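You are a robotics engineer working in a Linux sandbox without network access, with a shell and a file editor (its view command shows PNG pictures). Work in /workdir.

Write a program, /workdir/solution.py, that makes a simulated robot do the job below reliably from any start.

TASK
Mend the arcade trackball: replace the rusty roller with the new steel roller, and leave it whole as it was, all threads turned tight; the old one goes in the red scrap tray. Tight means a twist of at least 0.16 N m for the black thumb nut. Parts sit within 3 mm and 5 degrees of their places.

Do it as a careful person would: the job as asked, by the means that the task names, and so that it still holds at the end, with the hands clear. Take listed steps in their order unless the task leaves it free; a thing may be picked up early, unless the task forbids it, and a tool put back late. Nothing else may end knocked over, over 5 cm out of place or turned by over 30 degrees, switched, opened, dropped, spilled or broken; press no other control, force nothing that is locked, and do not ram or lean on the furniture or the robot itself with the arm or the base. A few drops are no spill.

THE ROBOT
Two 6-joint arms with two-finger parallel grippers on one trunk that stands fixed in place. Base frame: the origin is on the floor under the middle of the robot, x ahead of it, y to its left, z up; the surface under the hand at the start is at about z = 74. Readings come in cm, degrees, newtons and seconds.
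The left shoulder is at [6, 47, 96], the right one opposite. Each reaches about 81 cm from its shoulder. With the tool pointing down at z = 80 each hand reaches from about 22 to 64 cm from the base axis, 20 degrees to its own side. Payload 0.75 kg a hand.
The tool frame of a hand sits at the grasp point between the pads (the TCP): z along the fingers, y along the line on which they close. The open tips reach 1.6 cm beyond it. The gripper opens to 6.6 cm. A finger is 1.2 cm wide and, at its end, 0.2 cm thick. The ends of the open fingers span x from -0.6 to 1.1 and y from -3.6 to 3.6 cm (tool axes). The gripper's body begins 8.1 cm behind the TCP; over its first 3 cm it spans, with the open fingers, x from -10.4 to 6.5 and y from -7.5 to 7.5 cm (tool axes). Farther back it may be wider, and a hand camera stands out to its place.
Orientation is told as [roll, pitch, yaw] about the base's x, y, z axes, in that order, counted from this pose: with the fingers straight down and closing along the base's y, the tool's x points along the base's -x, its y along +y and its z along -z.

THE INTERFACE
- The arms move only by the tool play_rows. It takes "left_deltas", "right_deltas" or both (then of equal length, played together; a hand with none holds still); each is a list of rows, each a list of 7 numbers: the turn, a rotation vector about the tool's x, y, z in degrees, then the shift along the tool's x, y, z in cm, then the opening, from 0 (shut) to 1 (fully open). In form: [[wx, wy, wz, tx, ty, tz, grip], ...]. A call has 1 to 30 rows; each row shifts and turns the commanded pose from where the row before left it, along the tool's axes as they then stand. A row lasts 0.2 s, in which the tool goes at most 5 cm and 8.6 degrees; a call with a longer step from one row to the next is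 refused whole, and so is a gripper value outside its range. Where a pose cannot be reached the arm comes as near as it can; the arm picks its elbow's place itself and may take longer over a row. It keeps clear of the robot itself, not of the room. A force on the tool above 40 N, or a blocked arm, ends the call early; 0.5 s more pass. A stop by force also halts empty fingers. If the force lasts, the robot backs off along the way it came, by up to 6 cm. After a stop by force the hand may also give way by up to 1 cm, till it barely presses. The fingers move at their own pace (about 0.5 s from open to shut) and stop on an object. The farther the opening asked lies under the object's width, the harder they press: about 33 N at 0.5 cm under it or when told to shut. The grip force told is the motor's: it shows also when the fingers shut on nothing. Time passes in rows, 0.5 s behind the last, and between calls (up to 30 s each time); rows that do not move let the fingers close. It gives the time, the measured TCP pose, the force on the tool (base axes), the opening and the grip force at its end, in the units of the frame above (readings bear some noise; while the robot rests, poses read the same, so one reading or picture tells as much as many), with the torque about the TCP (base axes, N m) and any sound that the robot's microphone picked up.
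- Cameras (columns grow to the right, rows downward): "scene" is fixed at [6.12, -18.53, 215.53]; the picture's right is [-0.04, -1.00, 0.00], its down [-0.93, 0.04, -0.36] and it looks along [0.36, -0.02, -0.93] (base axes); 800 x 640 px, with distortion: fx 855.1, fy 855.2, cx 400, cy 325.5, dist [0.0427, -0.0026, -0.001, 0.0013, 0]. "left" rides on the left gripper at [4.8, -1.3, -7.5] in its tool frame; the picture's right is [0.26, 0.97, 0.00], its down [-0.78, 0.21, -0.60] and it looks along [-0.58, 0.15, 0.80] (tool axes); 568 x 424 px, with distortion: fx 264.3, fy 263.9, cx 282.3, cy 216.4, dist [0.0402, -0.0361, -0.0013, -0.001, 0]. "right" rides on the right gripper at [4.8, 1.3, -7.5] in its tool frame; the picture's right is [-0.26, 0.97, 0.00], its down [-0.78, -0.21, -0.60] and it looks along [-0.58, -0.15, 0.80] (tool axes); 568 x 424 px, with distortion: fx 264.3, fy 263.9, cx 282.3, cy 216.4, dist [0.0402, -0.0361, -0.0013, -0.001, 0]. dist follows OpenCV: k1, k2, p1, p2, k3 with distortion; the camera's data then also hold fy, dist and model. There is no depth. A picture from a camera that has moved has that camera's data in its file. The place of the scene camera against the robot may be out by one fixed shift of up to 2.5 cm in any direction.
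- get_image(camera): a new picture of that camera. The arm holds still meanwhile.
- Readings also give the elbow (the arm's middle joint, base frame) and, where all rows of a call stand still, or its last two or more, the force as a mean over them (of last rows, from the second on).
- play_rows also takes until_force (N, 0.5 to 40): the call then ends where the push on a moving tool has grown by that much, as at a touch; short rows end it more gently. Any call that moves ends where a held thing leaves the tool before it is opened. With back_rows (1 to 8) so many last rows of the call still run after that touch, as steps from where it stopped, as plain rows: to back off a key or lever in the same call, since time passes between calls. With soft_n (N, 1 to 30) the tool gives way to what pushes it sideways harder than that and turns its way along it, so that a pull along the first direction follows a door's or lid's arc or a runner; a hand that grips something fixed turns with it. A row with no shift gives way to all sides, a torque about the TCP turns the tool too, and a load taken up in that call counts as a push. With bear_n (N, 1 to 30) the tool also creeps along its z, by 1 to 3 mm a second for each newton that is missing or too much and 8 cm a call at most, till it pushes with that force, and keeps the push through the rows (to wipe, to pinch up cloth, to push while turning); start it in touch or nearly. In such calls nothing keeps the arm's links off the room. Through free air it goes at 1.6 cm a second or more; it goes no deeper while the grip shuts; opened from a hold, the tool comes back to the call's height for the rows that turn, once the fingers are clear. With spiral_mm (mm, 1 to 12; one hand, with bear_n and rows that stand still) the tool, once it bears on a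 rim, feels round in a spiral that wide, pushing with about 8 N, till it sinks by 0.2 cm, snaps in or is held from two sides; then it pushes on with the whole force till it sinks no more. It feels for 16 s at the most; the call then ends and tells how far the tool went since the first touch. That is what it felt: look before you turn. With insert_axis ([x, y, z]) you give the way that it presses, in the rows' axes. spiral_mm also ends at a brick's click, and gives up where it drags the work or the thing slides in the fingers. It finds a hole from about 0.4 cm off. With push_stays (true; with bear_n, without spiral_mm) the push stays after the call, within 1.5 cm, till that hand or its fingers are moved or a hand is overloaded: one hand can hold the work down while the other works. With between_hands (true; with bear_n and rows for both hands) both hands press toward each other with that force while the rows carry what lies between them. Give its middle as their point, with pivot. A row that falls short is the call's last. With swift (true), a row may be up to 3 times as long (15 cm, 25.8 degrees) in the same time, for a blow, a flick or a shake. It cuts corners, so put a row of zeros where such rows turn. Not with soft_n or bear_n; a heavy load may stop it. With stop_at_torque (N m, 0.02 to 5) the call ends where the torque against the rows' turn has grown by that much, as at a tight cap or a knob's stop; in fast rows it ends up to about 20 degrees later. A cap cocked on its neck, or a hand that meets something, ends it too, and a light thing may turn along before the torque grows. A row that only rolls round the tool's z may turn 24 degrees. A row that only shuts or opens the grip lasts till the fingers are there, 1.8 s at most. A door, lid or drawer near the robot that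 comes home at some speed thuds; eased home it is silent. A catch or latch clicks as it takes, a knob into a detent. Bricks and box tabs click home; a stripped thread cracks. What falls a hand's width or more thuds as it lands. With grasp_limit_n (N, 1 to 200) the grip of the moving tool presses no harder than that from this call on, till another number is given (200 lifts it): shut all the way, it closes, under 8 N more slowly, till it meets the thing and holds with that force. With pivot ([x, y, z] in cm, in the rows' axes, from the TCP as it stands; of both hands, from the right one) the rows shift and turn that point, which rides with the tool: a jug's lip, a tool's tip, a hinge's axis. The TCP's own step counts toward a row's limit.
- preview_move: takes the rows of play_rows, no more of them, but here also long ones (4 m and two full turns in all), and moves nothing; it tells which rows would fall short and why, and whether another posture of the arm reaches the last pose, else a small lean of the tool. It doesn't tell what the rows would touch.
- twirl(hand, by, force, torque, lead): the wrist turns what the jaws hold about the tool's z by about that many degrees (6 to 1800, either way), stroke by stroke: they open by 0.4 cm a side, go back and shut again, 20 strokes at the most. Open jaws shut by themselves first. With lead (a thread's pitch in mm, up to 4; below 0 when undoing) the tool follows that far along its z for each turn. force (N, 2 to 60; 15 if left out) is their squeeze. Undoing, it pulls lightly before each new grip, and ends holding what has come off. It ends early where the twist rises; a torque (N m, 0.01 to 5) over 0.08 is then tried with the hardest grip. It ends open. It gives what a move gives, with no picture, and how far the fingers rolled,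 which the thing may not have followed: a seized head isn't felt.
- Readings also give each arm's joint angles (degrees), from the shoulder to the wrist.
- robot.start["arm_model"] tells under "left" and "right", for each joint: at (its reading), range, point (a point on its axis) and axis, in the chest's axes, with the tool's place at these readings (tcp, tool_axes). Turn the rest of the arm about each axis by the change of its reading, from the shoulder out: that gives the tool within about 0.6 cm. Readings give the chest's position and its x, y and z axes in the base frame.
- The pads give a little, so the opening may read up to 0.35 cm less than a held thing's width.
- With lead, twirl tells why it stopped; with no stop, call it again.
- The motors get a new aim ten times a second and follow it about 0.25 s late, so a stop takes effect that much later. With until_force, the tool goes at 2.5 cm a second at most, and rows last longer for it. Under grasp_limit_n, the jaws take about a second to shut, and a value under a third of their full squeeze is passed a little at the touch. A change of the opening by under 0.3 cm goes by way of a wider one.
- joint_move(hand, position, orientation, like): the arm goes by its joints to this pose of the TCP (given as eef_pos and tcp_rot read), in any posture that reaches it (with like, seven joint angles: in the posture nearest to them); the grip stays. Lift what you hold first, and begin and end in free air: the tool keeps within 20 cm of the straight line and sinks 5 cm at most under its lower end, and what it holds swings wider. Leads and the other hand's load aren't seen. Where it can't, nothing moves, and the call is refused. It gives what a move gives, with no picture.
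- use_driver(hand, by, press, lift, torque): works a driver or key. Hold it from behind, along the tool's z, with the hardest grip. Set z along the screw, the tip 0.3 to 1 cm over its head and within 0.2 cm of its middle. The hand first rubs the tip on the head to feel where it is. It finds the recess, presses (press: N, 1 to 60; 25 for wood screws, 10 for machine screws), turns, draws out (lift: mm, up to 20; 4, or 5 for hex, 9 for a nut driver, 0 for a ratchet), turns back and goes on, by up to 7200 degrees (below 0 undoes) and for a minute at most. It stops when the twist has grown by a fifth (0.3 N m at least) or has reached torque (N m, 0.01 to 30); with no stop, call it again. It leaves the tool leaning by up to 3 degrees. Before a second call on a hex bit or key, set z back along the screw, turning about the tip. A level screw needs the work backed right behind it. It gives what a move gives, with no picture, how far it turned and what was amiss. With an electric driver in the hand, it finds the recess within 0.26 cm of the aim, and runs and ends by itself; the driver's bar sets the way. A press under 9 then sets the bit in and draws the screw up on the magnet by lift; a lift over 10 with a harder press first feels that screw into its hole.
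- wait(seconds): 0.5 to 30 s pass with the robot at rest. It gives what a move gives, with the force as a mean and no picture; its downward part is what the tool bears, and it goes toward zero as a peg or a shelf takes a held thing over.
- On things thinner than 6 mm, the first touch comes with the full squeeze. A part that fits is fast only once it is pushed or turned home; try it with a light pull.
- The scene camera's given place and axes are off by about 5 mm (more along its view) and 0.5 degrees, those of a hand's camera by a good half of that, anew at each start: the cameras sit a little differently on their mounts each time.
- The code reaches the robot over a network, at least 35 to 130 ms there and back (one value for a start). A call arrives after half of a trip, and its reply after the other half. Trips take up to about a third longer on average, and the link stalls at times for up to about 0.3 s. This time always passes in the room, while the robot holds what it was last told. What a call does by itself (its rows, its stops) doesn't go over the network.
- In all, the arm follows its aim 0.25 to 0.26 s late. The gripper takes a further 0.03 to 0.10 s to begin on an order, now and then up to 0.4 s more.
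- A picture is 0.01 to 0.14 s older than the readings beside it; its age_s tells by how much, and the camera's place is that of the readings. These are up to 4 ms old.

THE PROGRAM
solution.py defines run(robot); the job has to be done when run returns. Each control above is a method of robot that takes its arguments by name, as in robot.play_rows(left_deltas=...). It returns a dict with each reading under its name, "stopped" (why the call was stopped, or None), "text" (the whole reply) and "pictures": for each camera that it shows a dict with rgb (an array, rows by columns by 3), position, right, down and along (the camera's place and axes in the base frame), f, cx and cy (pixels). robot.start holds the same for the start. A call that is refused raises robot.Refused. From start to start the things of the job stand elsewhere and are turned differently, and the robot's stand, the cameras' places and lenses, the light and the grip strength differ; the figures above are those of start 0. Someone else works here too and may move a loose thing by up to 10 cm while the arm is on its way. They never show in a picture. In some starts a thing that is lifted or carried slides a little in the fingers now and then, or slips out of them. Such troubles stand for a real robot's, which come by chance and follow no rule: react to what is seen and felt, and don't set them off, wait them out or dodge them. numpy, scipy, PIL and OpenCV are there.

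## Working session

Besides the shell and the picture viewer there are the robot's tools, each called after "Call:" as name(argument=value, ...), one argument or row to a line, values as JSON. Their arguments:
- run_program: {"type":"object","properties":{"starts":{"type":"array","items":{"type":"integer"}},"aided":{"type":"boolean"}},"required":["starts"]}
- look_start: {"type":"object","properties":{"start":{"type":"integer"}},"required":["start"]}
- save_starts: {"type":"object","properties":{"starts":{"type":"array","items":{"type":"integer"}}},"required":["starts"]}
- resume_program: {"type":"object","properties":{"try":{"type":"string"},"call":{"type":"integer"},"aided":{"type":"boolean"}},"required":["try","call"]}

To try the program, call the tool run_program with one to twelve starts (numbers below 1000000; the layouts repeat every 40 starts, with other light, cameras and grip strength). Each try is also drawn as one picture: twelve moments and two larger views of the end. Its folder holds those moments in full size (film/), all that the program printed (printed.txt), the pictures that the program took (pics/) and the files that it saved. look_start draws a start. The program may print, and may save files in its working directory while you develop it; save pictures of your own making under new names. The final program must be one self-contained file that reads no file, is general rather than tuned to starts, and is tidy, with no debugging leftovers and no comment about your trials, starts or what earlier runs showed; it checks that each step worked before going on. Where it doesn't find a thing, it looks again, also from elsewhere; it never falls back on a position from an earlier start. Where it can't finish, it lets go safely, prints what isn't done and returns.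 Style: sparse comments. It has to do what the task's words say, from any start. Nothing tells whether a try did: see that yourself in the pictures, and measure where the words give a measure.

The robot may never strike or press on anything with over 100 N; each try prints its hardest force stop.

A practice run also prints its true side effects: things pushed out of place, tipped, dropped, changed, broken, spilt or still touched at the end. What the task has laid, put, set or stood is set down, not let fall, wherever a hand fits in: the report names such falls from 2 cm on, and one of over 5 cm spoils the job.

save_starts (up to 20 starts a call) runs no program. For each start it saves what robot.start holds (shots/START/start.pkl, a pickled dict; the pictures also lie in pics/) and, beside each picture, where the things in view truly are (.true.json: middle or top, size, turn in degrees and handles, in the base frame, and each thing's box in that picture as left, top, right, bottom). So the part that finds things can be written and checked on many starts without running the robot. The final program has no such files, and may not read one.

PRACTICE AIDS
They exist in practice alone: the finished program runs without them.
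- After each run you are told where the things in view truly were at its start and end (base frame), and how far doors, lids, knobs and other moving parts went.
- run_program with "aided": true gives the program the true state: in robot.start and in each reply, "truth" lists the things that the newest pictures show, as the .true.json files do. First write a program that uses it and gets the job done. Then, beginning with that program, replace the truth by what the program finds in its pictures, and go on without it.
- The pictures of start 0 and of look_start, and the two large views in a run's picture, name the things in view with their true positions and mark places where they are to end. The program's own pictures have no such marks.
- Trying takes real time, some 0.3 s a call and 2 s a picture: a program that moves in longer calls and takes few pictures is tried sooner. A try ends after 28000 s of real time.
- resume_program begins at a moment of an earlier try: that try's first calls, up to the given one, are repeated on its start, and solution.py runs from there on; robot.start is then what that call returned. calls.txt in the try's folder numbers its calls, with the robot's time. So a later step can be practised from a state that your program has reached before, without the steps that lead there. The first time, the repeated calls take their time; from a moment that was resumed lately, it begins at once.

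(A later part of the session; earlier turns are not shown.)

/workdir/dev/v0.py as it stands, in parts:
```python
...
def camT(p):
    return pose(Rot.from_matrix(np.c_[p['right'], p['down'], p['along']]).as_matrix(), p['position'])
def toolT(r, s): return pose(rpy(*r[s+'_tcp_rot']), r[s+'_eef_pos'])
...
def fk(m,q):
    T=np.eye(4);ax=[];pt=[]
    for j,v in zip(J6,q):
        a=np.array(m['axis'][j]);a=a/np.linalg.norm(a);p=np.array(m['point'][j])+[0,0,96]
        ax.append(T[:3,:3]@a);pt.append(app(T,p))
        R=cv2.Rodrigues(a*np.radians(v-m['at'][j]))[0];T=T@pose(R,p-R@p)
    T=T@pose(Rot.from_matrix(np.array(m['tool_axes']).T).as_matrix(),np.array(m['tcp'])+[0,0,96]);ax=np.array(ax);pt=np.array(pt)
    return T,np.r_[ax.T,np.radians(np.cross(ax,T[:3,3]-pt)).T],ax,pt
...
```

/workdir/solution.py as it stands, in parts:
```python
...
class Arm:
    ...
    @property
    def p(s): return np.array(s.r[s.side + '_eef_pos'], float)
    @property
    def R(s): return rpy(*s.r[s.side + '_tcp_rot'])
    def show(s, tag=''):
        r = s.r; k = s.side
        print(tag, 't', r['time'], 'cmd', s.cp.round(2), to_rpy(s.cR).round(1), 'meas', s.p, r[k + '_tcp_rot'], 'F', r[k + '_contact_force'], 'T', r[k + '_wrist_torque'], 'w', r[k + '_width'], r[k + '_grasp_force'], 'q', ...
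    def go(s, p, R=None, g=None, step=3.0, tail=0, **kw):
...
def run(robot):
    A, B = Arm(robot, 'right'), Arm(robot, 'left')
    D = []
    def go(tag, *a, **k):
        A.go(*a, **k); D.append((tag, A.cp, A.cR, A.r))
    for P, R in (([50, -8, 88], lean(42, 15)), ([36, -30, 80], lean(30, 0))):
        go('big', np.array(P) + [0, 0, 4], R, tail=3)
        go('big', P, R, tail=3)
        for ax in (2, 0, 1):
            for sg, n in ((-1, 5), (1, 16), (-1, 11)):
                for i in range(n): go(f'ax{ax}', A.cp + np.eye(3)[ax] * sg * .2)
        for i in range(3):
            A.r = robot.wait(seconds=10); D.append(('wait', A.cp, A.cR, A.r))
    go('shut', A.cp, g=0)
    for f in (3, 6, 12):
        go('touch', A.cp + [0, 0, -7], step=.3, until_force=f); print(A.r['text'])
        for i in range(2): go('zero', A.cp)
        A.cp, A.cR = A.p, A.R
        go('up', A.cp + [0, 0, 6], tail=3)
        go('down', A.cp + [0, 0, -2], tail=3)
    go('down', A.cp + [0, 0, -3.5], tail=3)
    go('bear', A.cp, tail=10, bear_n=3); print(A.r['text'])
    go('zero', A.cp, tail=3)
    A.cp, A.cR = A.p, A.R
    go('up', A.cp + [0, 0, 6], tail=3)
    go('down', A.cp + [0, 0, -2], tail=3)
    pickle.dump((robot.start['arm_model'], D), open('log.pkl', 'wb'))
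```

View /workdir/pics/m.png

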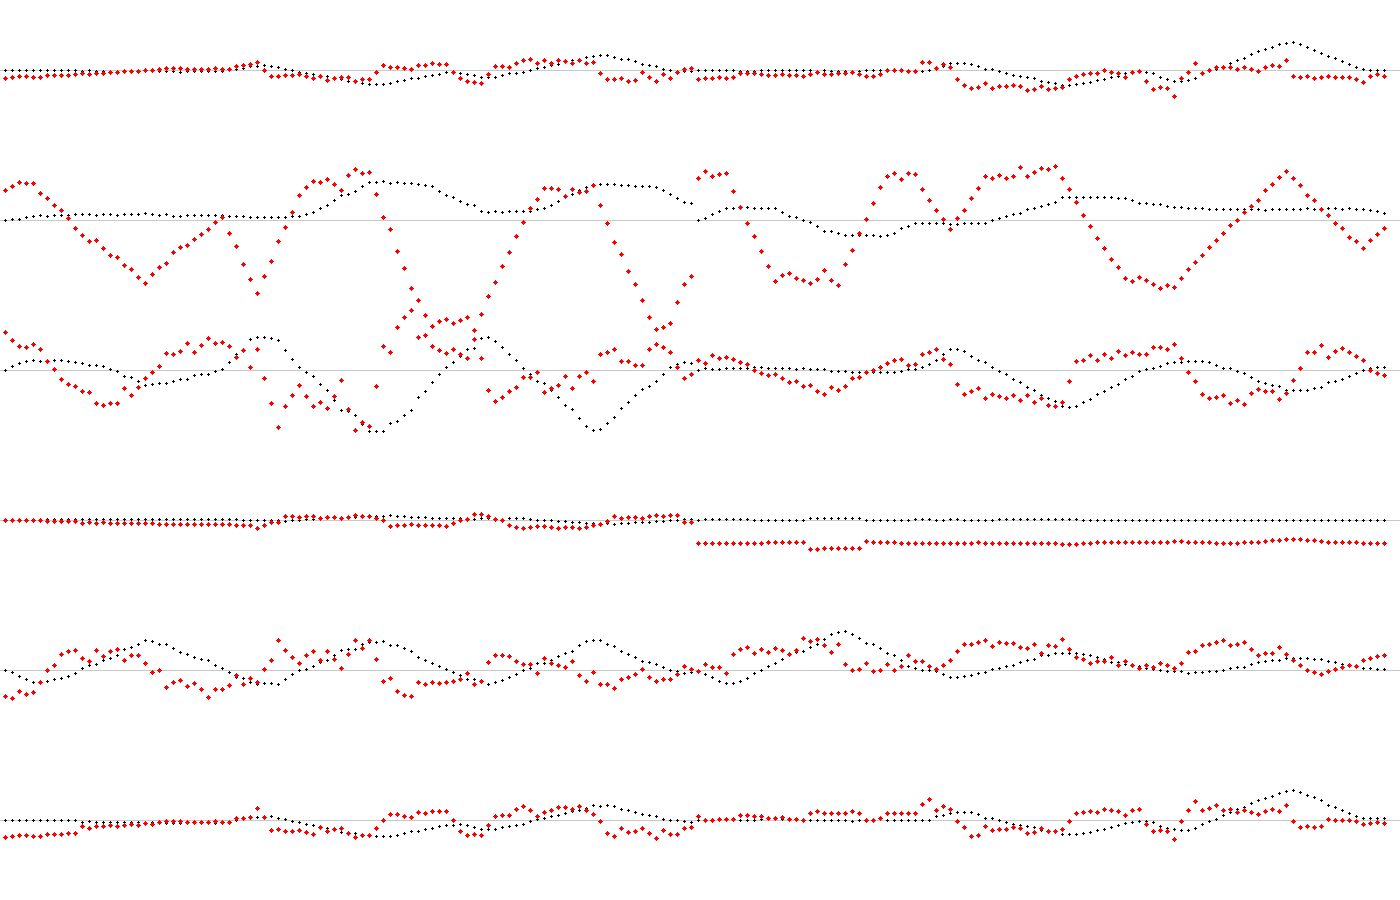

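```bash
cd /workdir/dev; sed -e "s/o\['Tr'\]/toolT(o['r'],'right')/g" -e "s/for keys in (.*):/for keys in (['j','bt','tool'],['j','bt','tool','br']):/" kin2.py > kin4.py; python3 kin4.py
```

```text
1 ['j', 'bt', 'tool'] 25 [0.059 0.044 0.069 0.017 0.022 0.023] 
       [-0.13  0.13 -0.63 -0.07 -3.58 -0.33 -1.53  0.03 -0.29 -0.01 -0.25 -0.33 -0.04  0.03 -0.22]
1 ['j', 'bt', 'tool', 'br'] 25 [0.055 0.041 0.066 0.018 0.022 0.021] 
       [-0.13 -0.24 -0.62 -0.17 -3.6  -0.33 -1.55  0.04 -0.23  0.02 -0.28 -0.33 -0.04  0.02 -0.2  -0.2   0.37]
2 ['j', 'bt', 'tool'] 33 [0.071 0.047 0.077 0.018 0.018 0.038] 
       [-0.44 -0.13 -0.2   0.86  1.04  0.24  0.14  0.07 -0.16 -0.1  -0.17  0.24 -0.04  0.01 -0.04]
2 ['j', 'bt', 'tool', 'br'] 33 [0.063 0.037 0.071 0.015 0.016 0.015] 
       [-0.41 -0.15 -0.2   0.63  1.    0.28  0.13  0.07 -0.12 -0.04 -0.17  0.28 -0.04 -0.   -0.03  0.17  0.23]
5 ['j', 'bt', 'tool'] 24 [0.049 0.054 0.071 0.017 0.018 0.031] 
       [ 0.64  0.37 -0.38 -2.33 -0.56  0.11 -0.38  0.15 -0.    0.01 -0.17  0.11 -0.06 -0.   -0.08]
5 ['j', 'bt', 'tool', 'br'] 24 [0.048 0.043 0.068 0.011 0.015 0.018] 
       [ 0.64  0.18 -0.18 -2.13 -0.48  0.11 -0.29  0.18 -0.21 -0.05 -0.17  0.11 -0.05  0.01 -0.1  -0.11 -0.26]
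```

```bash
cd /workdir/dev; cat > col1.py <<'EOF'
from v0 import *
import json
np.set_printoptions(precision=2)
R={}
for k in range(40):
    d=pickle.load(open(f'../shots/{k}/start.pkl','rb'))
    for c in ('scene','right','left'):
        rgb=d['pictures'][c]['rgb']; l=np.log(cv2.GaussianBlur(rgb,(0,0),1).astype('float32')+8)
        a=l[...,0]-l[...,1];b=l[...,1]-l[...,2];v=l.mean(2)
        m=(a<-.2)&(a+b<-.3)&(rgb.max(2)>50)
        B=np.array([np.median(x[m]) for x in (a,b,v)]);a=a-B[0];b=b-B[1];v=v-B[2]
        R.setdefault('board '+c,[]).append(np.r_[B,m.mean()])
        for n,m in dict(wood=(abs(a-.72)<.12)&(abs(b-.62)<.2)&(v>-.5),white=(abs(a-.52)<.1)&(abs(b-.33)<.15)&(v>.2),dark=(v<-.9),red=(a>1.2)&(b<.6),orange=(a>1)&(a<1.5)&(b>.8),yellow=(a<1)&(b>1.5)).items():
            if m.sum()>30: R.setdefault(n+' '+c,[]).append([np.median(x[m]) for x in (a,b,v)])
for n in sorted(R):
    X=np.array(R[n]); print(n,len(X),X.mean(0),X.std(0),X.min(0),X.max(0))
EOF
python3 col1.py
```

```text
board left 40 [-0.38 -0.22  4.84  0.15] [0.03 0.03 0.09 0.02] [-0.45 -0.27  4.69  0.09] [-0.31 -0.17  5.03  0.19]
board right 40 [-0.37 -0.22  4.74  0.16] [0.03 0.03 0.1  0.03] [-0.45 -0.28  4.42  0.1 ] [-0.33 -0.12  4.98  0.21]
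board scene 40 [-0.38 -0.22  4.78  0.11] [0.03 0.03 0.09 0.02] [-0.44 -0.28  4.52  0.04] [-0.32 -0.16  4.94  0.17]
dark left 40 [ 0.42  0.28 -1.3 ] [0.01 0.01 0.04] [ 0.4   0.25 -1.37] [ 0.44  0.29 -1.23]
dark right 40 [ 0.4   0.27 -1.14] [0.01 0.01 0.03] [ 0.38  0.24 -1.22] [ 0.42  0.29 -1.06]
dark scene 40 [ 0.4   0.25 -1.04] [0.01 0.01 0.04] [ 0.38  0.22 -1.18] [ 0.42  0.28 -0.97]
orange left 13 [ 1.02  0.91 -0.4 ] [0.01 0.03 0.16] [ 1.01  0.85 -0.63] [ 1.03  0.96 -0.14]
orange right 16 [ 1.02  0.88 -0.45] [0.01 0.03 0.28] [ 1.01  0.85 -0.77] [ 1.04  0.93 -0.06]
orange scene 14 [ 1.04  0.93 -0.51] [0.01 0.03 0.12] [ 1.01  0.86 -0.7 ] [ 1.05  1.01 -0.24]
red left 40 [ 1.34  0.31 -0.28] [0.04 0.01 0.04] [ 1.26  0.29 -0.47] [ 1.41  0.33 -0.22]
red right 15 [ 1.38  0.29 -0.38] [0.04 0.05 0.24] [ 1.29  0.17 -0.88] [ 1.41  0.33 -0.1 ]
red scene 40 [ 1.31  0.31 -0.29] [0.07 0.01 0.15] [ 1.24  0.28 -0.65] [ 1.46  0.35 -0.06]
white left 40 [0.49 0.41 0.35] [0.05 0.06 0.07] [0.42 0.29 0.22] [0.55 0.47 0.49]
white right 40 [0.43 0.35 0.36] [0.03 0.03 0.06] [0.42 0.3  0.25] [0.54 0.47 0.53]
white scene 40 [0.44 0.33 0.35] [0.03 0.05 0.06] [0.42 0.28 0.26] [0.54 0.47 0.53]
wood left 40 [ 0.73  0.5  -0.26] [0.04 0.02 0.07] [ 0.6   0.46 -0.36] [ 0.8   0.55 -0.01]
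wood right 40 [ 0.68  0.53 -0.15] [0.05 0.02 0.08] [ 0.6   0.48 -0.25] [0.75 0.57 0.06]
wood scene 40 [ 0.63  0.54 -0.15] [0.04 0.01 0.08] [ 0.6   0.5  -0.33] [ 0.73  0.56 -0.01]
yellow left 12 [ 0.58  1.6  -0.12] [0.01 0.04 0.11] [ 0.56  1.54 -0.34] [0.6  1.71 0.  ]
yellow right 29 [ 0.59  1.57 -0.12] [0.02 0.03 0.11] [ 0.57  1.51 -0.42] [0.64 1.69 0.06]
yellow scene 40 [ 0.58  1.56 -0.09] [0.01 0.01 0.07] [ 0.57  1.53 -0.26] [0.61 1.6  0.05]
```

```bash
mkdir -p /workdir/src; cd /workdir/src; cat > a_geom.py <<'EOF'
"""Replaces the rusty roller of the arcade trackball.

Lengths are in cm, angles in degrees. Poses are 4x4 matrices in the work frame: its origin lies
on the work board under the seated ball, x points to the stud and z up.
"""
import itertools

import cv2
import numpy as np
from scipy.spatial.transform import Rotation

inv = np.linalg.inv
norm = np.linalg.norm
X, Y, Z = np.eye(3)
HOME = np.eye(4)
FINGERS_DOWN = np.diag([-1.0, 1.0, -1.0])


class Stuck(Exception):
    """A step could not be done."""


# ---------------------------------------------------------------- geometry

def turn(vector):
    return cv2.Rodrigues(np.radians(np.asarray(vector, float)))[0]


def turn_of(R):
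    return Rotation.from_matrix(R).as_rotvec(degrees=True)


def frame(point=(0, 0, 0), R=np.eye(3)):
    T = np.eye(4)
    T[:3, :3], T[:3, 3] = R, point
    return T


def flat(point, yaw=0.0):
    return frame(point, turn(Z * yaw))


def twist(six):
    return frame(six[3:], turn(six[:3]))


def apply(T, points):
    return np.asarray(points, float) @ T[:3, :3].T + T[:3, 3]


def gap(goal, now):
    return np.r_[turn_of(goal[:3, :3] @ now[:3, :3].T), goal[:3, 3] - now[:3, 3]]


def raised(T, height):
    return frame(Z * height) @ T


def unit(vector):
    return vector / max(norm(vector), 1e-9)


def heading(vector):
    return np.degrees(np.arctan2(vector[1], vector[0]))


def wrap(angle):
    return (angle + 180) % 360 - 180


def swing(a, b):
    """The rotation vector that takes direction a to direction b."""
    axis = np.cross(a, b)
    return unit(axis) * np.degrees(np.arctan2(norm(axis), a @ b))


def ramp(value, low, high):
    return np.clip((value - low) / (high - low), 0, 1)


def robust_fit(residuals, x, sigma, scale, steps=3):
    """Reweighted Gauss-Newton with a zero-mean prior on x."""
    for _ in range(steps):
        r = residuals(x)
        J = np.array([(residuals(x + e) - r) / 1e-3 for e in np.eye(len(x)) * 1e-3])
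        weight = 1 / (1 + (r / scale) ** 2) ** 2 / max(scale, 1) ** 2
        x = x - np.linalg.solve(J * weight @ J.T + np.diag(sigma ** -2.0), J @ (weight * r) + x / sigma ** 2)
    return x


class Shape:
    """An axis-aligned box, cylinder or sphere; `rounded` names the axes in which it is round."""

    def __init__(self, colour, centre, half, rounded='', solid=True):
        self.colour, self.solid = colour, solid
        self.centre, self.half = np.array(centre, float), np.array(half, float)
        self.rounded = np.array([axis in rounded for axis in 'xyz'])

    def vertices(self, eye):
        angles = np.linspace(0, 2 * np.pi, 40, endpoint=False)
        circle = np.c_[np.cos(angles), np.sin(angles)]
        if self.rounded.all():
            sight = eye - self.centre
            near = min(self.half[0] / norm(sight), 0.99)
            rim = np.c_[circle * np.sqrt(1 - near ** 2), np.full(len(circle), near)]
            corners = rim @ turn(swing(Z, sight)).T
        elif self.rounded.any():
            corners = np.ones((len(circle), 3))
            corners[:, self.rounded] = circle
            corners = np.r_[corners, -corners]
        else:
            corners = np.array(list(itertools.product((-1, 1), repeat=3)))
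        return self.centre + corners * self.half

    def hides(self, eye, points):
        half = np.maximum(self.half - 0.03, 0.01)
        start, way = (eye - self.centre) / half, (points - eye) / half + 1e-9
        ends = np.sort([(-1 - start) / way, (1 - start) / way], axis=0)
        enter, leave = np.maximum(ends[0].max(1), 0), np.minimum(ends[1].min(1), 1)
        if self.rounded.any():
            start, way = start[self.rounded], way[:, self.rounded]
            a, b = (way ** 2).sum(1), way @ start
            root = np.sqrt(np.maximum(b ** 2 - a * (start @ start - 1), 0))
            enter, leave = np.maximum(enter, (-b - root) / a), np.minimum(leave, (-b + root) / a)
        return enter < leave

    def distance(self, points):
        """Signed distance of points from the surface."""
        local = points - self.centre
        beyond = (np.abs(local) - self.half)[:, ~self.rounded]
        if self.rounded.any():
            beyond = np.c_[beyond, norm(local[:, self.rounded], axis=1) - self.half[self.rounded][0]]
        return norm(np.maximum(beyond, 0), axis=1) + np.minimum(beyond.max(1), 0)


def box(colour, xs, ys, zs):
    limits = np.array([xs, ys, zs], float)
    return Shape(colour, limits.mean(1), np.abs(limits[:, 1] - limits[:, 0]) / 2)


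def post(colour, x, y, radius, zs, solid=True):
    return Shape(colour, (x, y, np.mean(zs)), (radius, radius, (zs[1] - zs[0]) / 2), 'xy', solid)


def shaft(colour, radius, xs):
    return Shape(colour, (np.mean(xs), 0, 0), ((xs[1] - xs[0]) / 2, radius, radius), 'yz')


EOF
cat > b_parts.py <<'EOF'
# ---------------------------------------------------------------- the parts, each in its own frame

TABLE_Z = -0.8
BALL_RADIUS = 2.86
BOARD = box('blue', (-7.5, 22.5), (-40, 40), (TABLE_Z, 0))
BALL = [Shape('yellow', (0, 0, 0), [BALL_RADIUS] * 3, 'xyz')]
BARS = [box('orange', (-0.95, 2.55), (3.75 * side, 4.65 * side), (0, 1.48)) for side in (-1, 1)]
COVER = [box('cream', (-5.5, 7.2), (-5.5, 5.5), (-2.7, 0))] + BARS
NUT = [post('dark', 0, 0, 1.27, (-0.7, 0.7))]

BALL_SEAT = flat((0, 0, 4.8))
COVER_SEAT = flat((0, 0, 6.5))
NUT_SEAT = flat((5.6, 0, 7.2))

# Corners of the finger on the tool's +y side, with y counted from its pad.
TIP_FRONT, TIP_BACK = np.array([0.872, 0.012, 1.629]), np.array([-0.079, 0.003, 1.61])
TIP_OUTER = np.array([0.872, 0.246, 1.629])
ROOT_BACK, ROOT_OUTER = np.array([-2.489, 0.672, -5.0]), np.array([1.918, 2.412, -3.5])
FINGER = np.array([TIP_FRONT, TIP_BACK, TIP_OUTER, ROOT_OUTER, (-3.1, 0.8, -6.5), (1.9, 0.5, -3.5),
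                   (2, 4.5, -6), (-3.1, 4.5, -6.5)])
KNUCKLE = np.array([(x, y, z) for x, z in ((1.9, -3.4), (2.6, -3.9), (3.0, -4.8), (2.6, -7.5), (-1, -7.5))
                    for y in (0.45, 2.9)] + [(1.5, 4.5, -7.5)])
CAMERA_MOUNT = {'left': twist([-31.163, -23.965, 72.438, 4.82, -1.28, -7.46]),
                'right': twist([-25.679, -33.357, 100.808, 4.82, 1.28, -7.36])}


EOF
cat > c_vision.py <<'EOF'
# ---------------------------------------------------------------- pictures

BOARD_TINT = (-0.42, -0.27)
# Soft colour classes of a = log(R/G), b = log(G/B) and v = log brightness against the board's.
COLOURS = {
    'blue': lambda a, b, v: ramp(-a - b, 0.3, 0.5),
    'yellow': lambda a, b, v: ramp(b - a, 0.4, 0.7),
    'orange': lambda a, b, v: ramp(np.minimum(a, b), 0.33, 0.45),
    'red': lambda a, b, v: ramp(a - b, 0.3, 0.55),
    'cream': lambda a, b, v: ramp(-abs(a - 0.02), -0.19, -0.1) * ramp(v, -0.8, -0.4) * ramp(-b, -0.6, -0.3),
    'dark': lambda a, b, v: ramp(-v, -0.1, 0.9),
}


class View:
    """A picture with its lens; T is the camera's pose."""

    def __init__(self, picture):
        self.lens = picture
        self.rgb = np.asarray(picture['rgb'])
        axes = np.c_[picture['right'], picture['down'], picture['along']]
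        self.T = frame(picture['position'], turn(turn_of(axes)))
        self.blind = np.zeros(self.rgb.shape[:2], np.uint8)
        self.smooth = cv2.GaussianBlur(self.rgb.astype(np.float32), (0, 0), 0.7)
        log = np.log(self.smooth + 8)
        a, b, v = log[..., 0] - log[..., 1], log[..., 1] - log[..., 2], log.mean(2)
        board = (a < -0.2) & (a + b < -0.3) & (b < -0.05) & (self.rgb.max(2) > 50)
        usual = [np.median(c[board]) for c in (a, b, v)] if board.sum() > 500 else (-0.38, -0.22, 4.8)
        self.tones = a - usual[0] + BOARD_TINT[0], b - usual[1] + BOARD_TINT[1], v - usual[2]
        self.classes = {}

    def colour(self, name):
        if name not in self.classes:
            self.classes[name] = COLOURS[name](*self.tones).astype(np.float32)
        return self.classes[name]

    def project(self, points, camera=None):
        camera = self.T if camera is None else camera
        local = (np.asarray(points, float) - camera[:3, 3]) @ camera[:3, :3]
        depth = np.maximum(local[..., 2], 0.05)
        x, y = local[..., 0] / depth, local[..., 1] / depth
        k1, k2, p1, p2 = self.lens.get('dist', np.zeros(5))[:4]
        u, v = np.clip(x, -1.5, 1.5), np.clip(y, -1.5, 1.5)
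        r2 = np.minimum(x * x + y * y, 2.2)
        radial = 1 + r2 * (k1 + k2 * r2)
        x = x * radial + 2 * p1 * u * v + p2 * (r2 + 2 * u * u)
        y = y * radial + 2 * p2 * u * v + p1 * (r2 + 2 * v * v)
        f = self.lens['f']
        return np.stack([f * x + self.lens['cx'], self.lens.get('fy', f) * y + self.lens['cy']], -1)

    def at_height(self, pixel, z):
        f = self.lens['f']
        K = np.array([[f, 0, self.lens['cx']], [0, self.lens.get('fy', f), self.lens['cy']], [0, 0, 1]])
        dist = np.array(self.lens.get('dist', np.zeros(5)), float)
        ray = self.T[:3, :3] @ np.r_[cv2.undistortPoints(np.array([[pixel]], float), K, dist).ravel(), 1]
        return self.T[:3, 3] + ray * (z - self.T[2, 3]) / ray[2]

    def pixels_per_cm(self, point):
        return self.lens['f'] / max((point - self.T[:3, 3]) @ self.T[:3, 2], 1)

    def shows(self, pixels):
        return sample(1 - self.blind, pixels) > 0

    def blobs(self, colour, least=6):
        """Centre and area of each patch of a colour, largest first."""
        _, _, stats, centres = cv2.connectedComponentsWithStats((self.colour(colour) > 0.5).astype(np.uint8))
        order = 1 + np.argsort(-stats[1:, 4])
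        return [(centres[i], stats[i, 4]) for i in order if stats[i, 4] >= least]

    def outline(self, shapes, T, others=(), spacing=4.0):
        """Visible silhouette points of a part (in its frame), their picture normals and colours."""
        eye = apply(inv(T), self.T[:3, 3])
        points, normals, colours = [], [], []
        for shape in shapes:
            if shape.colour is None:
                continue
            corners = shape.vertices(eye)
            pixels = self.project(apply(T, corners))
            hull = cv2.convexHull(pixels.astype(np.float32), returnPoints=False).ravel()
            after = np.roll(hull, -1)
            sides = pixels[after] - pixels[hull]
            length = np.maximum(norm(sides, axis=1), 1e-6)
            run = np.r_[0, np.cumsum(np.minimum(length, 60 * spacing))]
            at = np.interp(np.arange(spacing / 2, run[-1], spacing), run, np.arange(len(run)))
            side = np.minimum(at.astype(int), len(hull) - 1)
            share = (at - side)[:, None]
            points.append(corners[hull[side]] * (1 - share) + corners[after[side]] * share)
            normals.append((sides[:, ::-1] * [1, -1] / length[:, None])[side])
            colours += [shape.colour] * len(side)
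        points, normals = np.vstack(points), np.vstack(normals)
        keep = self.sees(apply(T, points), [(shapes, T), *others])
        return points[keep], normals[keep], np.array(colours)[keep]

    def sees(self, points, bodies):
        keep = self.shows(self.project(points))
        for shapes, T in bodies:
            eye, local = apply(inv(T), self.T[:3, 3]), apply(inv(T), points)
            for shape in shapes:
                if shape.solid:
                    keep &= ~shape.hides(eye, local)
        return keep

    def edges(self, shapes, T, reach, others=()):
        """Matches the outline to colour edges: points, pixels found, normals and how many were sought."""
        points, normals, colours = self.outline(shapes, T, others)
        steps = np.arange(-reach - 2.5, reach + 2.6, 0.5)
        pixels = self.project(apply(T, points))
        lines = pixels[:, None] + normals[:, None] * steps[:, None]
        inside = np.zeros(lines.shape[:2])
        for colour in set(colours):
            inside[colours == colour] = sample(self.colour(colour), lines[colours == colour])
        rgb = sample(self.smooth, lines)
        slope = norm(rgb[:, 3:-7] - rgb[:, 7:-3], axis=2)
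        gate = ramp(inside[:, :-10] - inside[:, 10:], 0.05, 0.35) * self.shows(lines[:, 5:-5])
        steps = steps[5:-5]
        peak = (slope[:, 1:-1] >= slope[:, :-2]) & (slope[:, 1:-1] > slope[:, 2:]) & (slope[:, 1:-1] > 8)
        merit = peak * (np.sqrt(slope) * gate * np.exp(-0.5 * (steps / reach) ** 2))[:, 1:-1]
        rows, best = np.arange(len(points)), merit.argmax(1)
        before, top, behind = (slope[rows, best + k] for k in range(3))
        offset = steps[best + 1] + 0.25 * (before - behind) / np.minimum(before - 2 * top + behind, -1e-6)
        found = merit[rows, best] > 1
        return points[found], (pixels + normals * offset[:, None])[found], normals[found], len(points)


def sample(image, pixels):
    """Values of an image at an array of pixels; zero outside it."""
    count = pixels.size // 2
    grid = np.zeros((count // 256 + 1, 256, 2), np.float32)
    grid.reshape(-1, 2)[:count] = np.clip(pixels.reshape(-1, 2), -9, 9000)
    values = cv2.remap(image, grid, None, cv2.INTER_LINEAR).reshape(-1, *image.shape[2:])
    return values[:count].reshape(pixels.shape[:-1] + image.shape[2:])


def fit_part(views, shapes, guess, sigma, reaches=(8, 5, 3, 2), others=()):
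    """Refines a part's pose on its edges. Gives the pose and the share of its outline that fits."""
    def residuals(x):
        T = guess @ twist(x)
        return np.concatenate([((view.project(apply(T, points)) - pixels) * normals).sum(1)
                               for view, (points, pixels, normals, _) in zip(views, matches)])

    x = np.zeros(6)
    for reach in reaches:
        matches = [view.edges(shapes, guess @ twist(x), reach, others) for view in views]
        x = robust_fit(residuals, x, np.array(sigma, float), reach / 2)
    sought = sum(match[3] for match in matches)
    return guess @ twist(x), (np.abs(residuals(x)) < 1.2).sum() / max(sought, 12)


EOF
cat > d_arm.py <<'EOF'
# ---------------------------------------------------------------- arms

FULL_OPENING = 6.6
JOINTS = [0, 1, 3, 4, 5, 6]
# How far a joint's aim has to lead it before friction lets it move; the shoulder's grows with reach.
SLACK_UP = np.array([0.1, 0.75, 0.45, 0.08, 0.4, 0.2])
# Spread of the unknowns between readings and truth: joint zeros, the arm's foot, the tool.
ERROR_SPREAD = np.array([1, 1, 1, 3, 3, 3, 0.3, 0.3, 2, 3, 3, 3, 0.25, 0.25, 0.25, 0.07, 0.07, 0.12])


def hand_axes(yaw, pitch=0.0, roll=0.0):
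    """Tool axes: a positive pitch swings the fingers out along `yaw`, a positive roll to its left."""
    return turn(Z * yaw) @ turn(X * roll) @ turn(Y * -pitch) @ FINGERS_DOWN


def hand_at(point, R, local):
    """The tool pose with axes R that has the tool's point `local` at `point`."""
    return frame(np.asarray(point, float) - R @ local, R)


class Arm:
    """One arm, calibrated by its own camera and driven with its joints' friction made up for."""

    def __init__(self, robot, side):
        self.robot, self.side = robot, side
        model, start = robot.start['arm_model'][side], robot.start
        chest = frame(start['chest position'], turn(turn_of(np.array(start['chest axes']).T)))
        self.axes = np.array([unit(chest[:3, :3] @ model['axis'][j]) for j in JOINTS])
        self.points = apply(chest, np.array(model['point'])[JOINTS])
        self.zero, self.limits = np.array(model['at'])[JOINTS], np.array(model['range'])[JOINTS]
        self.tool = chest @ frame(model['tcp'], turn(turn_of(np.array(model['tool_axes']).T)))
        shoulder, elbow, wrist = self.points[[1, 2, 4]]
        self.span = norm(elbow - shoulder) + norm(wrist - elbow)
        self.hand_length = norm(self.tool[:3, 3] - wrist)
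        self.base, self.errors, self.mount = HOME, np.zeros(len(ERROR_SPREAD)), CAMERA_MOUNT[side]
        self.opening = FULL_OPENING
        self.lead = np.zeros(6)
        self.take(start)

    def chain(self, q):
        """Tool pose and Jacobian in the base frame."""
        T, axes, points = HOME, [], []
        for axis, point, angle in zip(self.axes, self.points, q - self.zero):
            axes.append(T[:3, :3] @ axis)
            points.append(apply(T, point))
            R = turn(axis * angle)
            T = T @ frame(point - R @ point, R)
        T = T @ self.tool
        return T, np.r_[np.transpose(axes), np.radians(np.cross(axes, T[:3, 3] - points)).T]

    def solve(self, goal, q, damping=1e-5):
        for _ in range(12):
            T, J = self.chain(q)
            step = np.linalg.solve(J.T @ J + damping * np.eye(6), J.T @ gap(goal, T))
            q = q + step * min(1, 15 / max(np.abs(step).max(), 1e-9))
            if np.abs(step).max() < 0.005:
                break
        return q

    def pose_of(self, q, errors=None):
        errors = self.errors if errors is None else errors
        return twist(errors[6:12]) @ self.base @ self.chain(q + errors[:6])[0] @ twist(errors[12:])

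    def joints_for(self, pose, q):
        goal = inv(twist(self.errors[6:12]) @ self.base) @ pose @ inv(twist(self.errors[12:]))
        return self.solve(goal, q + self.errors[:6]) - self.errors[:6]

    @property
    def pose(self):
        return self.pose_of(self.q)

    @property
    def shoulder(self):
        return apply(twist(self.errors[6:12]) @ self.base, self.points[1])

    def bearing(self, point):
        return heading(point - self.shoulder)

    def wrist(self, pose):
        return pose[:3, 3] - pose[:3, 2] * self.hand_length

    def spare_reach(self, pose):
        return self.span - norm(self.wrist(pose) - self.shoulder)

    def attitude(self, pose):
        """The tool's lean (a rotation vector) and its roll away from the arm's plane."""
        lean = swing(-Z, pose[:3, 2])
        return lean, wrap(heading(-turn(-lean) @ pose[:3, 0]) - self.bearing(self.wrist(pose)))

    def reaches(self, pose, spare=1.0):
        return spare < self.spare_reach(pose) < self.span - 22 and abs(self.attitude(pose)[1]) < 155

    def take(self, reply):
        side = self.side
        R = Rotation.from_euler('xyz', reply[side + '_tcp_rot'], degrees=True).as_matrix() @ FINGERS_DOWN
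        q = np.array(reply[side + '_joint angles'], float)[JOINTS]
        T, J = self.chain(q)
        trust = np.array([1, 1, 1, 50, 50, 50])
        miss = gap(frame(reply[side + '_eef_pos'], R), T)
        self.q = q + np.linalg.solve(J.T * trust @ J + 0.3 * np.eye(6), J.T @ (trust * miss))
        self.width, self.reply = reply[side + '_width'], reply

    def slack(self, q):
        """Limits of the lead of aim over joint within which the joint stands still."""
        T, _ = self.chain(q)
        down = -SLACK_UP.copy()
        down[1] = -np.interp(norm((self.wrist(T) - self.points[1])[:2]), (20, 60), (0.85, 2.0))
        return down, SLACK_UP

    def drive(self, path, rest=1, pressing=False, **options):
        """Takes the joints through a list of angles, one row each."""
        q, lead = self.q, self.lead
        aim, rows = self.chain(q + lead)[0], []
        grip = float(np.clip(self.opening / FULL_OPENING, 0, 1))
        for goal in path:
            down, up = self.slack(goal)
            lead = np.clip(lead + 12 * (goal - q), np.minimum(down, lead), np.maximum(up, lead))
            q, last, aim = goal, aim, self.chain(goal + lead)[0]
            step = inv(last) @ aim
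            spin, shift = turn_of(step[:3, :3]), step[:3, 3]
            parts = int(max(norm(spin) / 8.5, norm(shift) / 4.9)) + 1
            rows += [[*(spin / parts).tolist(), *(turn(-spin * k / parts) @ shift / parts).tolist(), grip]
                     for k in range(parts)]
        rows += [[0.0] * 6 + [grip]] * rest
        for first in range(0, len(rows), 30):
            self.take(self.robot.play_rows(**{self.side + '_deltas': rows[first:first + 30]}, **options))
            if self.reply['stopped'] or 'out of reach' in self.reply['text']:
                self.lead = np.zeros(6)
                return False
        self.lead = q + lead - self.q
        if not pressing:
            self.lead = np.clip(self.lead, *self.slack(self.q))
        return True

    def follow(self, poses, **options):
        path = [self.q]
        for pose in poses:
            path.append(self.joints_for(pose, path[-1]))
        return self.drive(path[1:], **options)

    def line(self, start, goal, pace=2.5):
        """Poses on the way to a goal, turning the wrist the way round that its joint allows."""
        (lean0, roll0), (lean1, roll1) = self.attitude(start), self.attitude(goal)
        yaw0 = self.bearing(self.wrist(start)) + roll0
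        yaw1 = yaw0 + roll1 - roll0 + wrap(self.bearing(self.wrist(goal)) - self.bearing(self.wrist(start)))
        way = goal[:3, 3] - start[:3, 3]
        count = int(max(norm(way) / pace, np.hypot(yaw1 - yaw0, norm(lean1 - lean0)) / 7)) + 1
        poses = []
        for share in np.arange(1, count + 1) / count:
            R = turn(lean0 + (lean1 - lean0) * share) @ hand_axes(yaw0 + (yaw1 - yaw0) * share)
            pose = frame(start[:3, 3] + way * share, R)
            inward = unit((self.shoulder - self.wrist(pose)) * [1, 1, 0])
            poses.append(frame(inward * max(0.0, 0.5 - self.spare_reach(pose))) @ pose)
        return poses

    def move(self, *goals, pace=2.5, **options):
        poses = [self.pose]
        for goal in goals:
            poses += self.line(poses[-1], goal, pace)
        return self.follow(poses[1:], **options)

    def correction(self, goal):
        """A joint step towards a goal that spares the joints which friction would hold back."""
        miss = gap(goal, self.pose)
        R = self.base[:3, :3]
        J = self.chain(self.q)[1]
        J = np.r_[R @ J[:3], R @ J[3:]]
        care = np.array([0.03, 0.03, 0.03, 1, 1, 0.5])
        down, up = self.slack(self.q)
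        cost = np.full(6, 2e-4)
        for _ in range(3):
            step = np.linalg.solve(J.T * care @ J + np.diag(cost), J.T @ (care * miss))
            to_take_up = np.maximum(np.where(step > 0, up - self.lead, self.lead - down), 0)
            cost = np.maximum(cost, 0.002 * to_take_up / (np.abs(step) + 0.05))
        return step

    def settle(self, goal, within=0.06, tries=7):
        """Creeps to a nearby goal in free air."""
        for _ in range(tries):
            miss = gap(goal, self.pose)
            if norm(miss * [0.06, 0.06, 0.1, 1, 1, 0.5]) < within:
                return True
            self.drive([self.q + 0.85 * self.correction(goal)])
        return False

    def go(self, goal, within=0.06, pace=2.5):
        self.move(goal, pace=pace)
        return self.settle(goal, within)

    def grip(self, opening, **options):
        self.opening = opening
        self.drive([], rest=3, **options)
        return self.width

    def look(self):
        self.drive([], rest=2, pressing=True)
        view = View(self.robot.get_image(camera=self.side)['pictures'][self.side])
        view.q, view.width = self.q, self.width
        return self.place_camera(view)

    def place_camera(self, view):
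        view.T = self.pose_of(view.q) @ self.mount
        view.blind[:] = 0
        for corners, side in itertools.product((FINGER, KNUCKLE), (-1, 1)):
            pixels = view.project((corners + Y * view.width / 2) * [1, side, 1], self.mount)
            cv2.fillConvexPoly(view.blind, cv2.convexHull(np.clip(pixels, -9999, 9999).astype(np.int32)), 1)
        view.blind = cv2.dilate(view.blind, np.ones((7, 7), np.uint8))
        return view

    def viewpoint(self, point, distance, yaw, pitch=0.0):
        """A pose from which the camera has a point just ahead of the fingertips, leaning if it must."""
        local = self.mount[:3, 3] + unit(np.array([2.2, 0, 1.6]) - self.mount[:3, 3]) * distance
        outward = np.cross(unit((point - self.shoulder) * [1, 1, 0]), Z)
        for lean in range(0, 60, 2):
            pose = hand_at(point, turn(outward * lean) @ hand_axes(yaw, pitch), local)
            if self.spare_reach(pose) > 1.5:
                break
        return pose

    def fit_mount(self, views):
        """Finds how the camera sits on the hand from the outline of the open fingers."""
        nominal, view = CAMERA_MOUNT[self.side], views[0]
        light = np.mean([np.log(np.minimum(v.smooth.max(2), 150) + 25) for v in views], axis=0)
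        points, ahead, sides = [], [], []
        for side in (-1, 1):
            for a, b, shares in ((ROOT_BACK, TIP_BACK, np.linspace(0.15, 0.95, 24)),
                                 (TIP_BACK, TIP_FRONT, np.linspace(0.25, 0.75, 6)),
                                 (TIP_OUTER, ROOT_OUTER, np.linspace(0.06, 0.6, 16))):
                for share in shares:
                    points.append((a + (b - a) * share + Y * view.width / 2) * [1, side, 1])
                    ahead.append(points[-1] + (b - a) * [0.01, 0.01 * side, 0.01])
                    sides.append([side, -side])
        x = np.zeros(6)
        for reach in (24, 16, 10, 6, 4, 3):
            pixels = view.project(points, nominal @ twist(x))
            along = view.project(ahead, nominal @ twist(x)) - pixels
            normals = along[:, ::-1] * sides / norm(along, axis=1)[:, None]
            steps = np.arange(-reach - 1, reach + 1.1, 0.25)
            profile = sample(light, pixels[:, None] + normals[:, None] * steps[:, None])
            found = pixels + normals * steps[4:-4][(profile[:, 8:] - profile[:, :-8]).argmax(1)][:, None]
            x = robust_fit(lambda x: 2 * ((view.project(points, nominal @ twist(x)) - found) * normals).sum(1),
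                           x, np.array([0.3, 0.3, 0.3, 0.25, 0.25, 0.4]), reach / 1.5)
        self.mount = nominal @ twist(x)

    def fit_to_marks(self, marks):
        """Fits the arm's errors to (view, point, pixel) sightings."""
        def residuals(errors):
            return np.concatenate([view.project(point, self.pose_of(view.q, errors) @ self.mount) - pixel
                                   for view, point, pixel in marks]) * 4

        for scale in (400, 60, 16):
            self.errors = robust_fit(residuals, self.errors, ERROR_SPREAD * max(1, scale / 16), scale)

    def fit_to_edges(self, views, shapes, others=(), reaches=(10, 7, 5, 3, 2)):
        """Fits the arm's errors to the edges of fixed shapes. Gives the share of them that fits."""
        def residuals(errors):
            return np.concatenate([
                ((view.project(points, self.pose_of(view.q, errors) @ self.mount) - pixels) * normals).sum(1)
                for view, (points, pixels, normals, _) in zip(views, matches)])

        for reach in reaches:
            matches = [self.place_camera(view).edges(shapes, HOME, reach, others) for view in views]
            self.errors = robust_fit(residuals, self.errors, ERROR_SPREAD / 2, reach / 2, steps=2)
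        for view in views:
            self.place_camera(view)
        return (np.abs(residuals(self.errors)) < 1.5).sum() / max(sum(match[3] for match in matches), 1)


EOF
cat > ../dev/dbg.py <<'EOF'


# ---- dev only
import pickle
np.set_printoptions(precision=2, suppress=True, linewidth=200)
LOG = []
TAG = ['']
TRUTH = {}
def note_truth(r):
    for t in r.get('truth') or []:
        if 'centre' in t: TRUTH[t['name']] = t
class Spy:
    def __init__(self, robot):
        self.r = robot; self.start = robot.start; self.Refused = robot.Refused; self.n = 0; note_truth(robot.start)
    def __getattr__(self, name):
        def call(**k):
            out = getattr(self.r, name)(**k); self.n += 1; note_truth(out); NCALL[0] = self.n
            odd = [l for l in out['text'].split('\n') if not l.startswith(('time', 'left_', 'right_', 'chest', 'taken')) and 'joints allow' not in l]
            if odd: print('  !', self.n, odd)
            return out
        return call
NCALL = [0]
_vinit = View.__init__
def _init(self, picture):
    _vinit(self, picture); LOG.append((TAG[0], NCALL[0], self, dict(TRUTH)))
View.__init__ = _init
def dump(arms=()):
    out = []
    for tag, n, v, truth in LOG:
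        out.append(dict(tag=tag, n=n, lens={k: x for k, x in v.lens.items() if k != 'rgb'}, png=cv2.imencode('.png', v.rgb)[1], T=v.T, q=getattr(v, 'q', None), width=getattr(v, 'width', None), blind=cv2.imencode('.png', v.blind)[1], truth=truth, notes=getattr(v, 'notes', None)))
    pickle.dump(dict(views=out, arms={a.side: dict(base=a.base, errors=a.errors, mount=a.mount) for a in arms}, start={k: v for k, v in arms[0].robot.start.items() if k != 'pictures'}), open('log.pkl', 'wb'))
EOF
cat > ../dev/t1.py <<'EOF'
def placed(shapes, T):
    out = []
    for s in shapes:
        n = Shape(s.colour, s.centre + T[:3, 3], s.half, solid=s.solid); n.rounded = s.rounded; out.append(n)
    return out
WHOLE = placed(COVER, COVER_SEAT) + placed(NUT, NUT_SEAT) + [BOARD, Shape(None, (0, 0, 4.8), [BALL_RADIUS] * 3, 'xyz'), box(None, (-5.8, 7.5), (-5.8, 5.8), (0, 0.4)), box(None, (-5.5, 7.2), (-5.5, 5.5), (0, 3.8))]

def find_trackball(view, board_z):
    probes = [('orange', (x, y, 7.6)) for x in (-0.3, 0.8, 1.9) for y in (-4.2, 4.2)] + [('dark', (5.6, 0, 7.5))] * 3
    probes += [('cream', (x, y, 6.5)) for x in (-4.3, 5.8) for y in (-3.8, 3.8)] + [('blue', (x, y, 0)) for x in (14, 18) for y in (-6, 6)]
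    best = (0, None)
    for pixel, _ in view.blobs('yellow')[:20]:
        origin = view.at_height(pixel, board_z + 6.8) - Z * 6.8
        for yaw in range(0, 360, 6):
            T = flat(origin, yaw)
            score = np.mean([sample(view.colour(c), view.project(apply(T, p))) for c, p in probes])
            if score > best[0]: best = score, T
    return best

def calibrate(arm, stations):
    views, marks = [], []
    top = np.array([0, 0, 6.8])
    for point, distance, off, pitch in stations:
        point = np.array(point, float)
        arm.move(arm.viewpoint(point, distance, arm.bearing(point) + off, pitch))
        view = arm.look(); views.append(view)
        arm.fit_mount(views)
        if len(views) <= 3:
            arm.place_camera(view)
            expected = view.project(top)
            area = np.pi * (2.3 * view.pixels_per_cm(top)) ** 2
            balls = [c for c, a in view.blobs('yellow') if .3 * area < a < 2.5 * area and norm(c - expected) < 130]
            if balls:
                marks.append((view, top, balls[0]))
                for bar in BARS:
                    point = apply(COVER_SEAT, bar.centre)
                    near = view.project(point) + balls[0] - expected
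                    bars = [c for c, a in view.blobs('orange', area * .1) if norm(c - near) < 2.5 * view.pixels_per_cm(top)]
                    if bars: marks.append((view, point, bars[0]))
                arm.fit_to_marks(marks)
            print('marks', len(marks), arm.errors)
        if len(views) == 3: print(arm.fit_to_edges(views, WHOLE), arm.errors)
    print(arm.fit_to_edges(views, WHOLE), arm.errors, gap(arm.mount, CAMERA_MOUNT[arm.side]))
    return views

def begin(robot):
    right, left = Arm(robot, 'right'), Arm(robot, 'left')
    for arm in (left, right):
        arm.move(frame(arm.shoulder * [1, .85, 1] + [20, 0, 7], hand_axes(0)))
    view = View(robot.get_image(camera='scene')['pictures']['scene'])
    score, T = find_trackball(view, 74.8)
    T, share = fit_part([view], WHOLE, T, (.4, .4, 4, 2, 2, 2), (10, 6, 4, 3, 2))
    print('scene', score, share, gap(T, HOME))
    view.T = inv(T) @ view.T
    for arm in (left, right): arm.base = inv(flat((*T[:2, 3], 74.8), heading(T[:3, 0])))
    calibrate(right, [((0, 0, 6.5), 24, -20, 0), ((0, 0, 6.5), 20, 45, 0), ((0, 0, 6.5), 19, -75, 0), ((1, 0, 6.5), 16, -130, 0), ((2, 0, 6.5), 15, -20, 15), ((1, 0, 6.5), 16, 120, -5),
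                      ((3, -14, 0), 27, 50, 0), ((8, -20, 0), 25, -20, -15), ((-6, -12, 0), 26, -20, -10)])
    return right, left

def show(arm, tag, goal=None):
    r = arm.reply
    print(NCALL[0], tag, 'miss', None if goal is None else gap(goal, arm.pose), 'lead', arm.lead, 'w', arm.width, 'F', r[arm.side + '_contact_force'], r[arm.side + '_wrist_torque'])
EOF
cat > ../dev/m1.py <<'EOF'
def run(robot):
    robot = Spy(robot)
    right, left = begin(robot)
    try:
        rng = np.random.default_rng(0)
        d = right.drive
        for P, pitch in (((5.6, 0, 10), 18), ((0, 0, 11), 10), ((8, -18, 6), 0), ((-10, -20, 4), 0), ((5.6, 0, 10), 20)):
            P = np.array(P); G = hand_at(P, hand_axes(right.bearing(P) + rng.uniform(-30, 30), pitch), np.array([.4, 0, 1.6]))
            right.move(raised(right.pose, 12 - right.pose[2, 3]), raised(G, 13 - G[2, 3]))
            for G in (G, frame((-.3, -.3, 0)) @ G, frame((.2, 0, 0)) @ G):
                right.move(G, pace=1); print(); show(right, 'moved %.1f' % right.spare_reach(G), G)
                for i in range(7):
                    if right.settle(G, .04, 1): break
                    show(right, 'settle', G)
    finally:
        dump((right, left))
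EOF
cd ..; cat src/[a-d]_*.py dev/dbg.py dev/t1.py dev/m1.py > solution.py
cat > dev/ts.py <<'EOF'
import sys; sys.path.insert(0,'/workdir')
from solution import *
import json
for k in range(0,40):
    d=pickle.load(open(f'/workdir/shots/{k}/start.pkl','rb'))
    view=View(d['pictures']['scene']); score,T=find_trackball(view,74.8)
    T, share = fit_part([view], WHOLE, T, (.4, .4, 4, 2, 2, 2), (10, 6, 4, 3, 2))
    b=[t for t in json.load(open(f'/workdir/shots/{k}/pics/000_scene.true.json'))['things'] if 'yellow' in t['name']][0]['centre']
    print(k,round(score,2),round(share,2),gap(T,flat(np.array(b)-Z*4.8)),end='\n' if k%2 else '   '); LOG.clear()
EOF
time python3 dev/ts.py
```

```text
0 0.9 0.81 [ 0.08 -0.27 -0.24  0.91  2.1   1.37]   1 0.9 0.83 [ 0.21 -0.07  0.19  1.58 -1.73 -0.01]
2 0.92 0.82 [-0.16  0.16 -0.12  1.61 -0.5  -0.64]   3 0.82 0.82 [ 0.34 -0.03  0.49 -1.32  2.67 -0.27]
4 0.66 0.63 [-0.2   0.07 -0.29 -1.37 -1.4   0.1 ]   5 0.75 0.75 [ 0.04 -0.15 -0.17 -1.2   1.03  0.14]
6 0.91 0.79 [-0.22  0.01  0.22  1.03  0.95  0.64]   7 0.89 0.79 [-0.1   0.02 -0.13 -0.99  1.65  0.46]
8 0.9 0.78 [ 0.5  -0.37  0.17  0.54  2.72  0.38]   9 0.94 0.72 [-0.12 -0.53 -0.54 -0.3  -1.22  0.25]
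10 0.7 0.73 [-0.37 -0.03 -0.04 -0.83 -2.92 -0.13]   11 0.76 0.88 [ 0.08  0.02 -0.07  1.15 -1.11 -0.96]
12 0.91 0.84 [-0.24  0.37  0.02 -1.53 -2.4   0.75]   13 0.69 0.78 [-0.03  0.27  0.04 -1.69  0.08 -0.14]
14 0.99 0.78 [ 0.24  0.31  0.05  2.53  0.85 -0.78]   15 0.6 0.06 [ -0.04   0.02 169.56  34.   -38.47  -0.37]
16 0.83 0.78 [-0.03 -0.17 -0.21 -1.56 -0.28  0.19]   17 0.94 0.91 [-0.31  0.41 -0.01  3.32 -2.89 -0.4 ]
18 0.76 0.73 [ 0.26 -0.08  0.28 -0.69  0.7   0.76]   19 0.9 0.84 [ 0.01 -0.08  0.09  2.05 -0.88 -1.89]
20 0.87 0.86 [ 0.19 -0.12 -0.23  2.36  1.03 -1.33]   21 1.0 0.87 [-0.11 -0.46  0.01  1.91  0.19 -0.45]
22 0.86 0.82 [-0.29  0.01 -0.22 -1.28 -1.31 -0.62]   23 1.0 0.85 [-0.09 -0.04  0.03 -1.14 -1.01 -0.34]
24 0.82 0.83 [-0.03 -0.13 -0.33  1.8  -0.53  0.78]   25 0.8 0.79 [-0.3  -0.07  0.43 -0.1   0.8  -0.36]
26 0.74 0.85 [ 0.2  -0.05 -0.03  1.83  1.93  0.98]   27 0.69 0.89 [ 0.11 -0.07  0.13 -1.08  0.07  0.65]
28 1.0 0.85 [ 0.13 -0.13 -0.06  1.27  1.7  -0.  ]   29 0.91 0.79 [ 0.11 -0.15  0.04 -1.    0.65  0.48]
30 0.74 0.71 [ 0.33 -0.08  0.27  1.86  2.23 -0.31]   31 0.84 0.85 [ 0.21 -0.1   0.31  2.4   0.95  0.23]
32 0.7 0.77 [ 0.32  0.1   0.16 -1.55  0.54  0.44]   33 0.96 0.9 [-0.19 -0.02 -0.11 -0.69 -1.01 -0.04]
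34 0.94 0.77 [ 0.19  0.24  0.37  1.75 -0.93 -0.24]   35 0.89 0.79 [-0.02  0.31 -0.41  1.35  0.51  0.65]
36 0.87 0.81 [-0.33  0.18  0.05 -1.48  0.72  0.07]   37 0.85 0.82 [ 0.24 -0.13 -0.08 -0.29  2.15  0.47]
38 0.96 0.83 [ 0.08  0.21 -0.84  1.49 -1.81 -0.06]   39 0.93 0.78 [-0.11  0.01 -0.24  1.44 -1.56  0.53]
real	0m18.513s
user	0m18.614s
sys	0m0.087s
```

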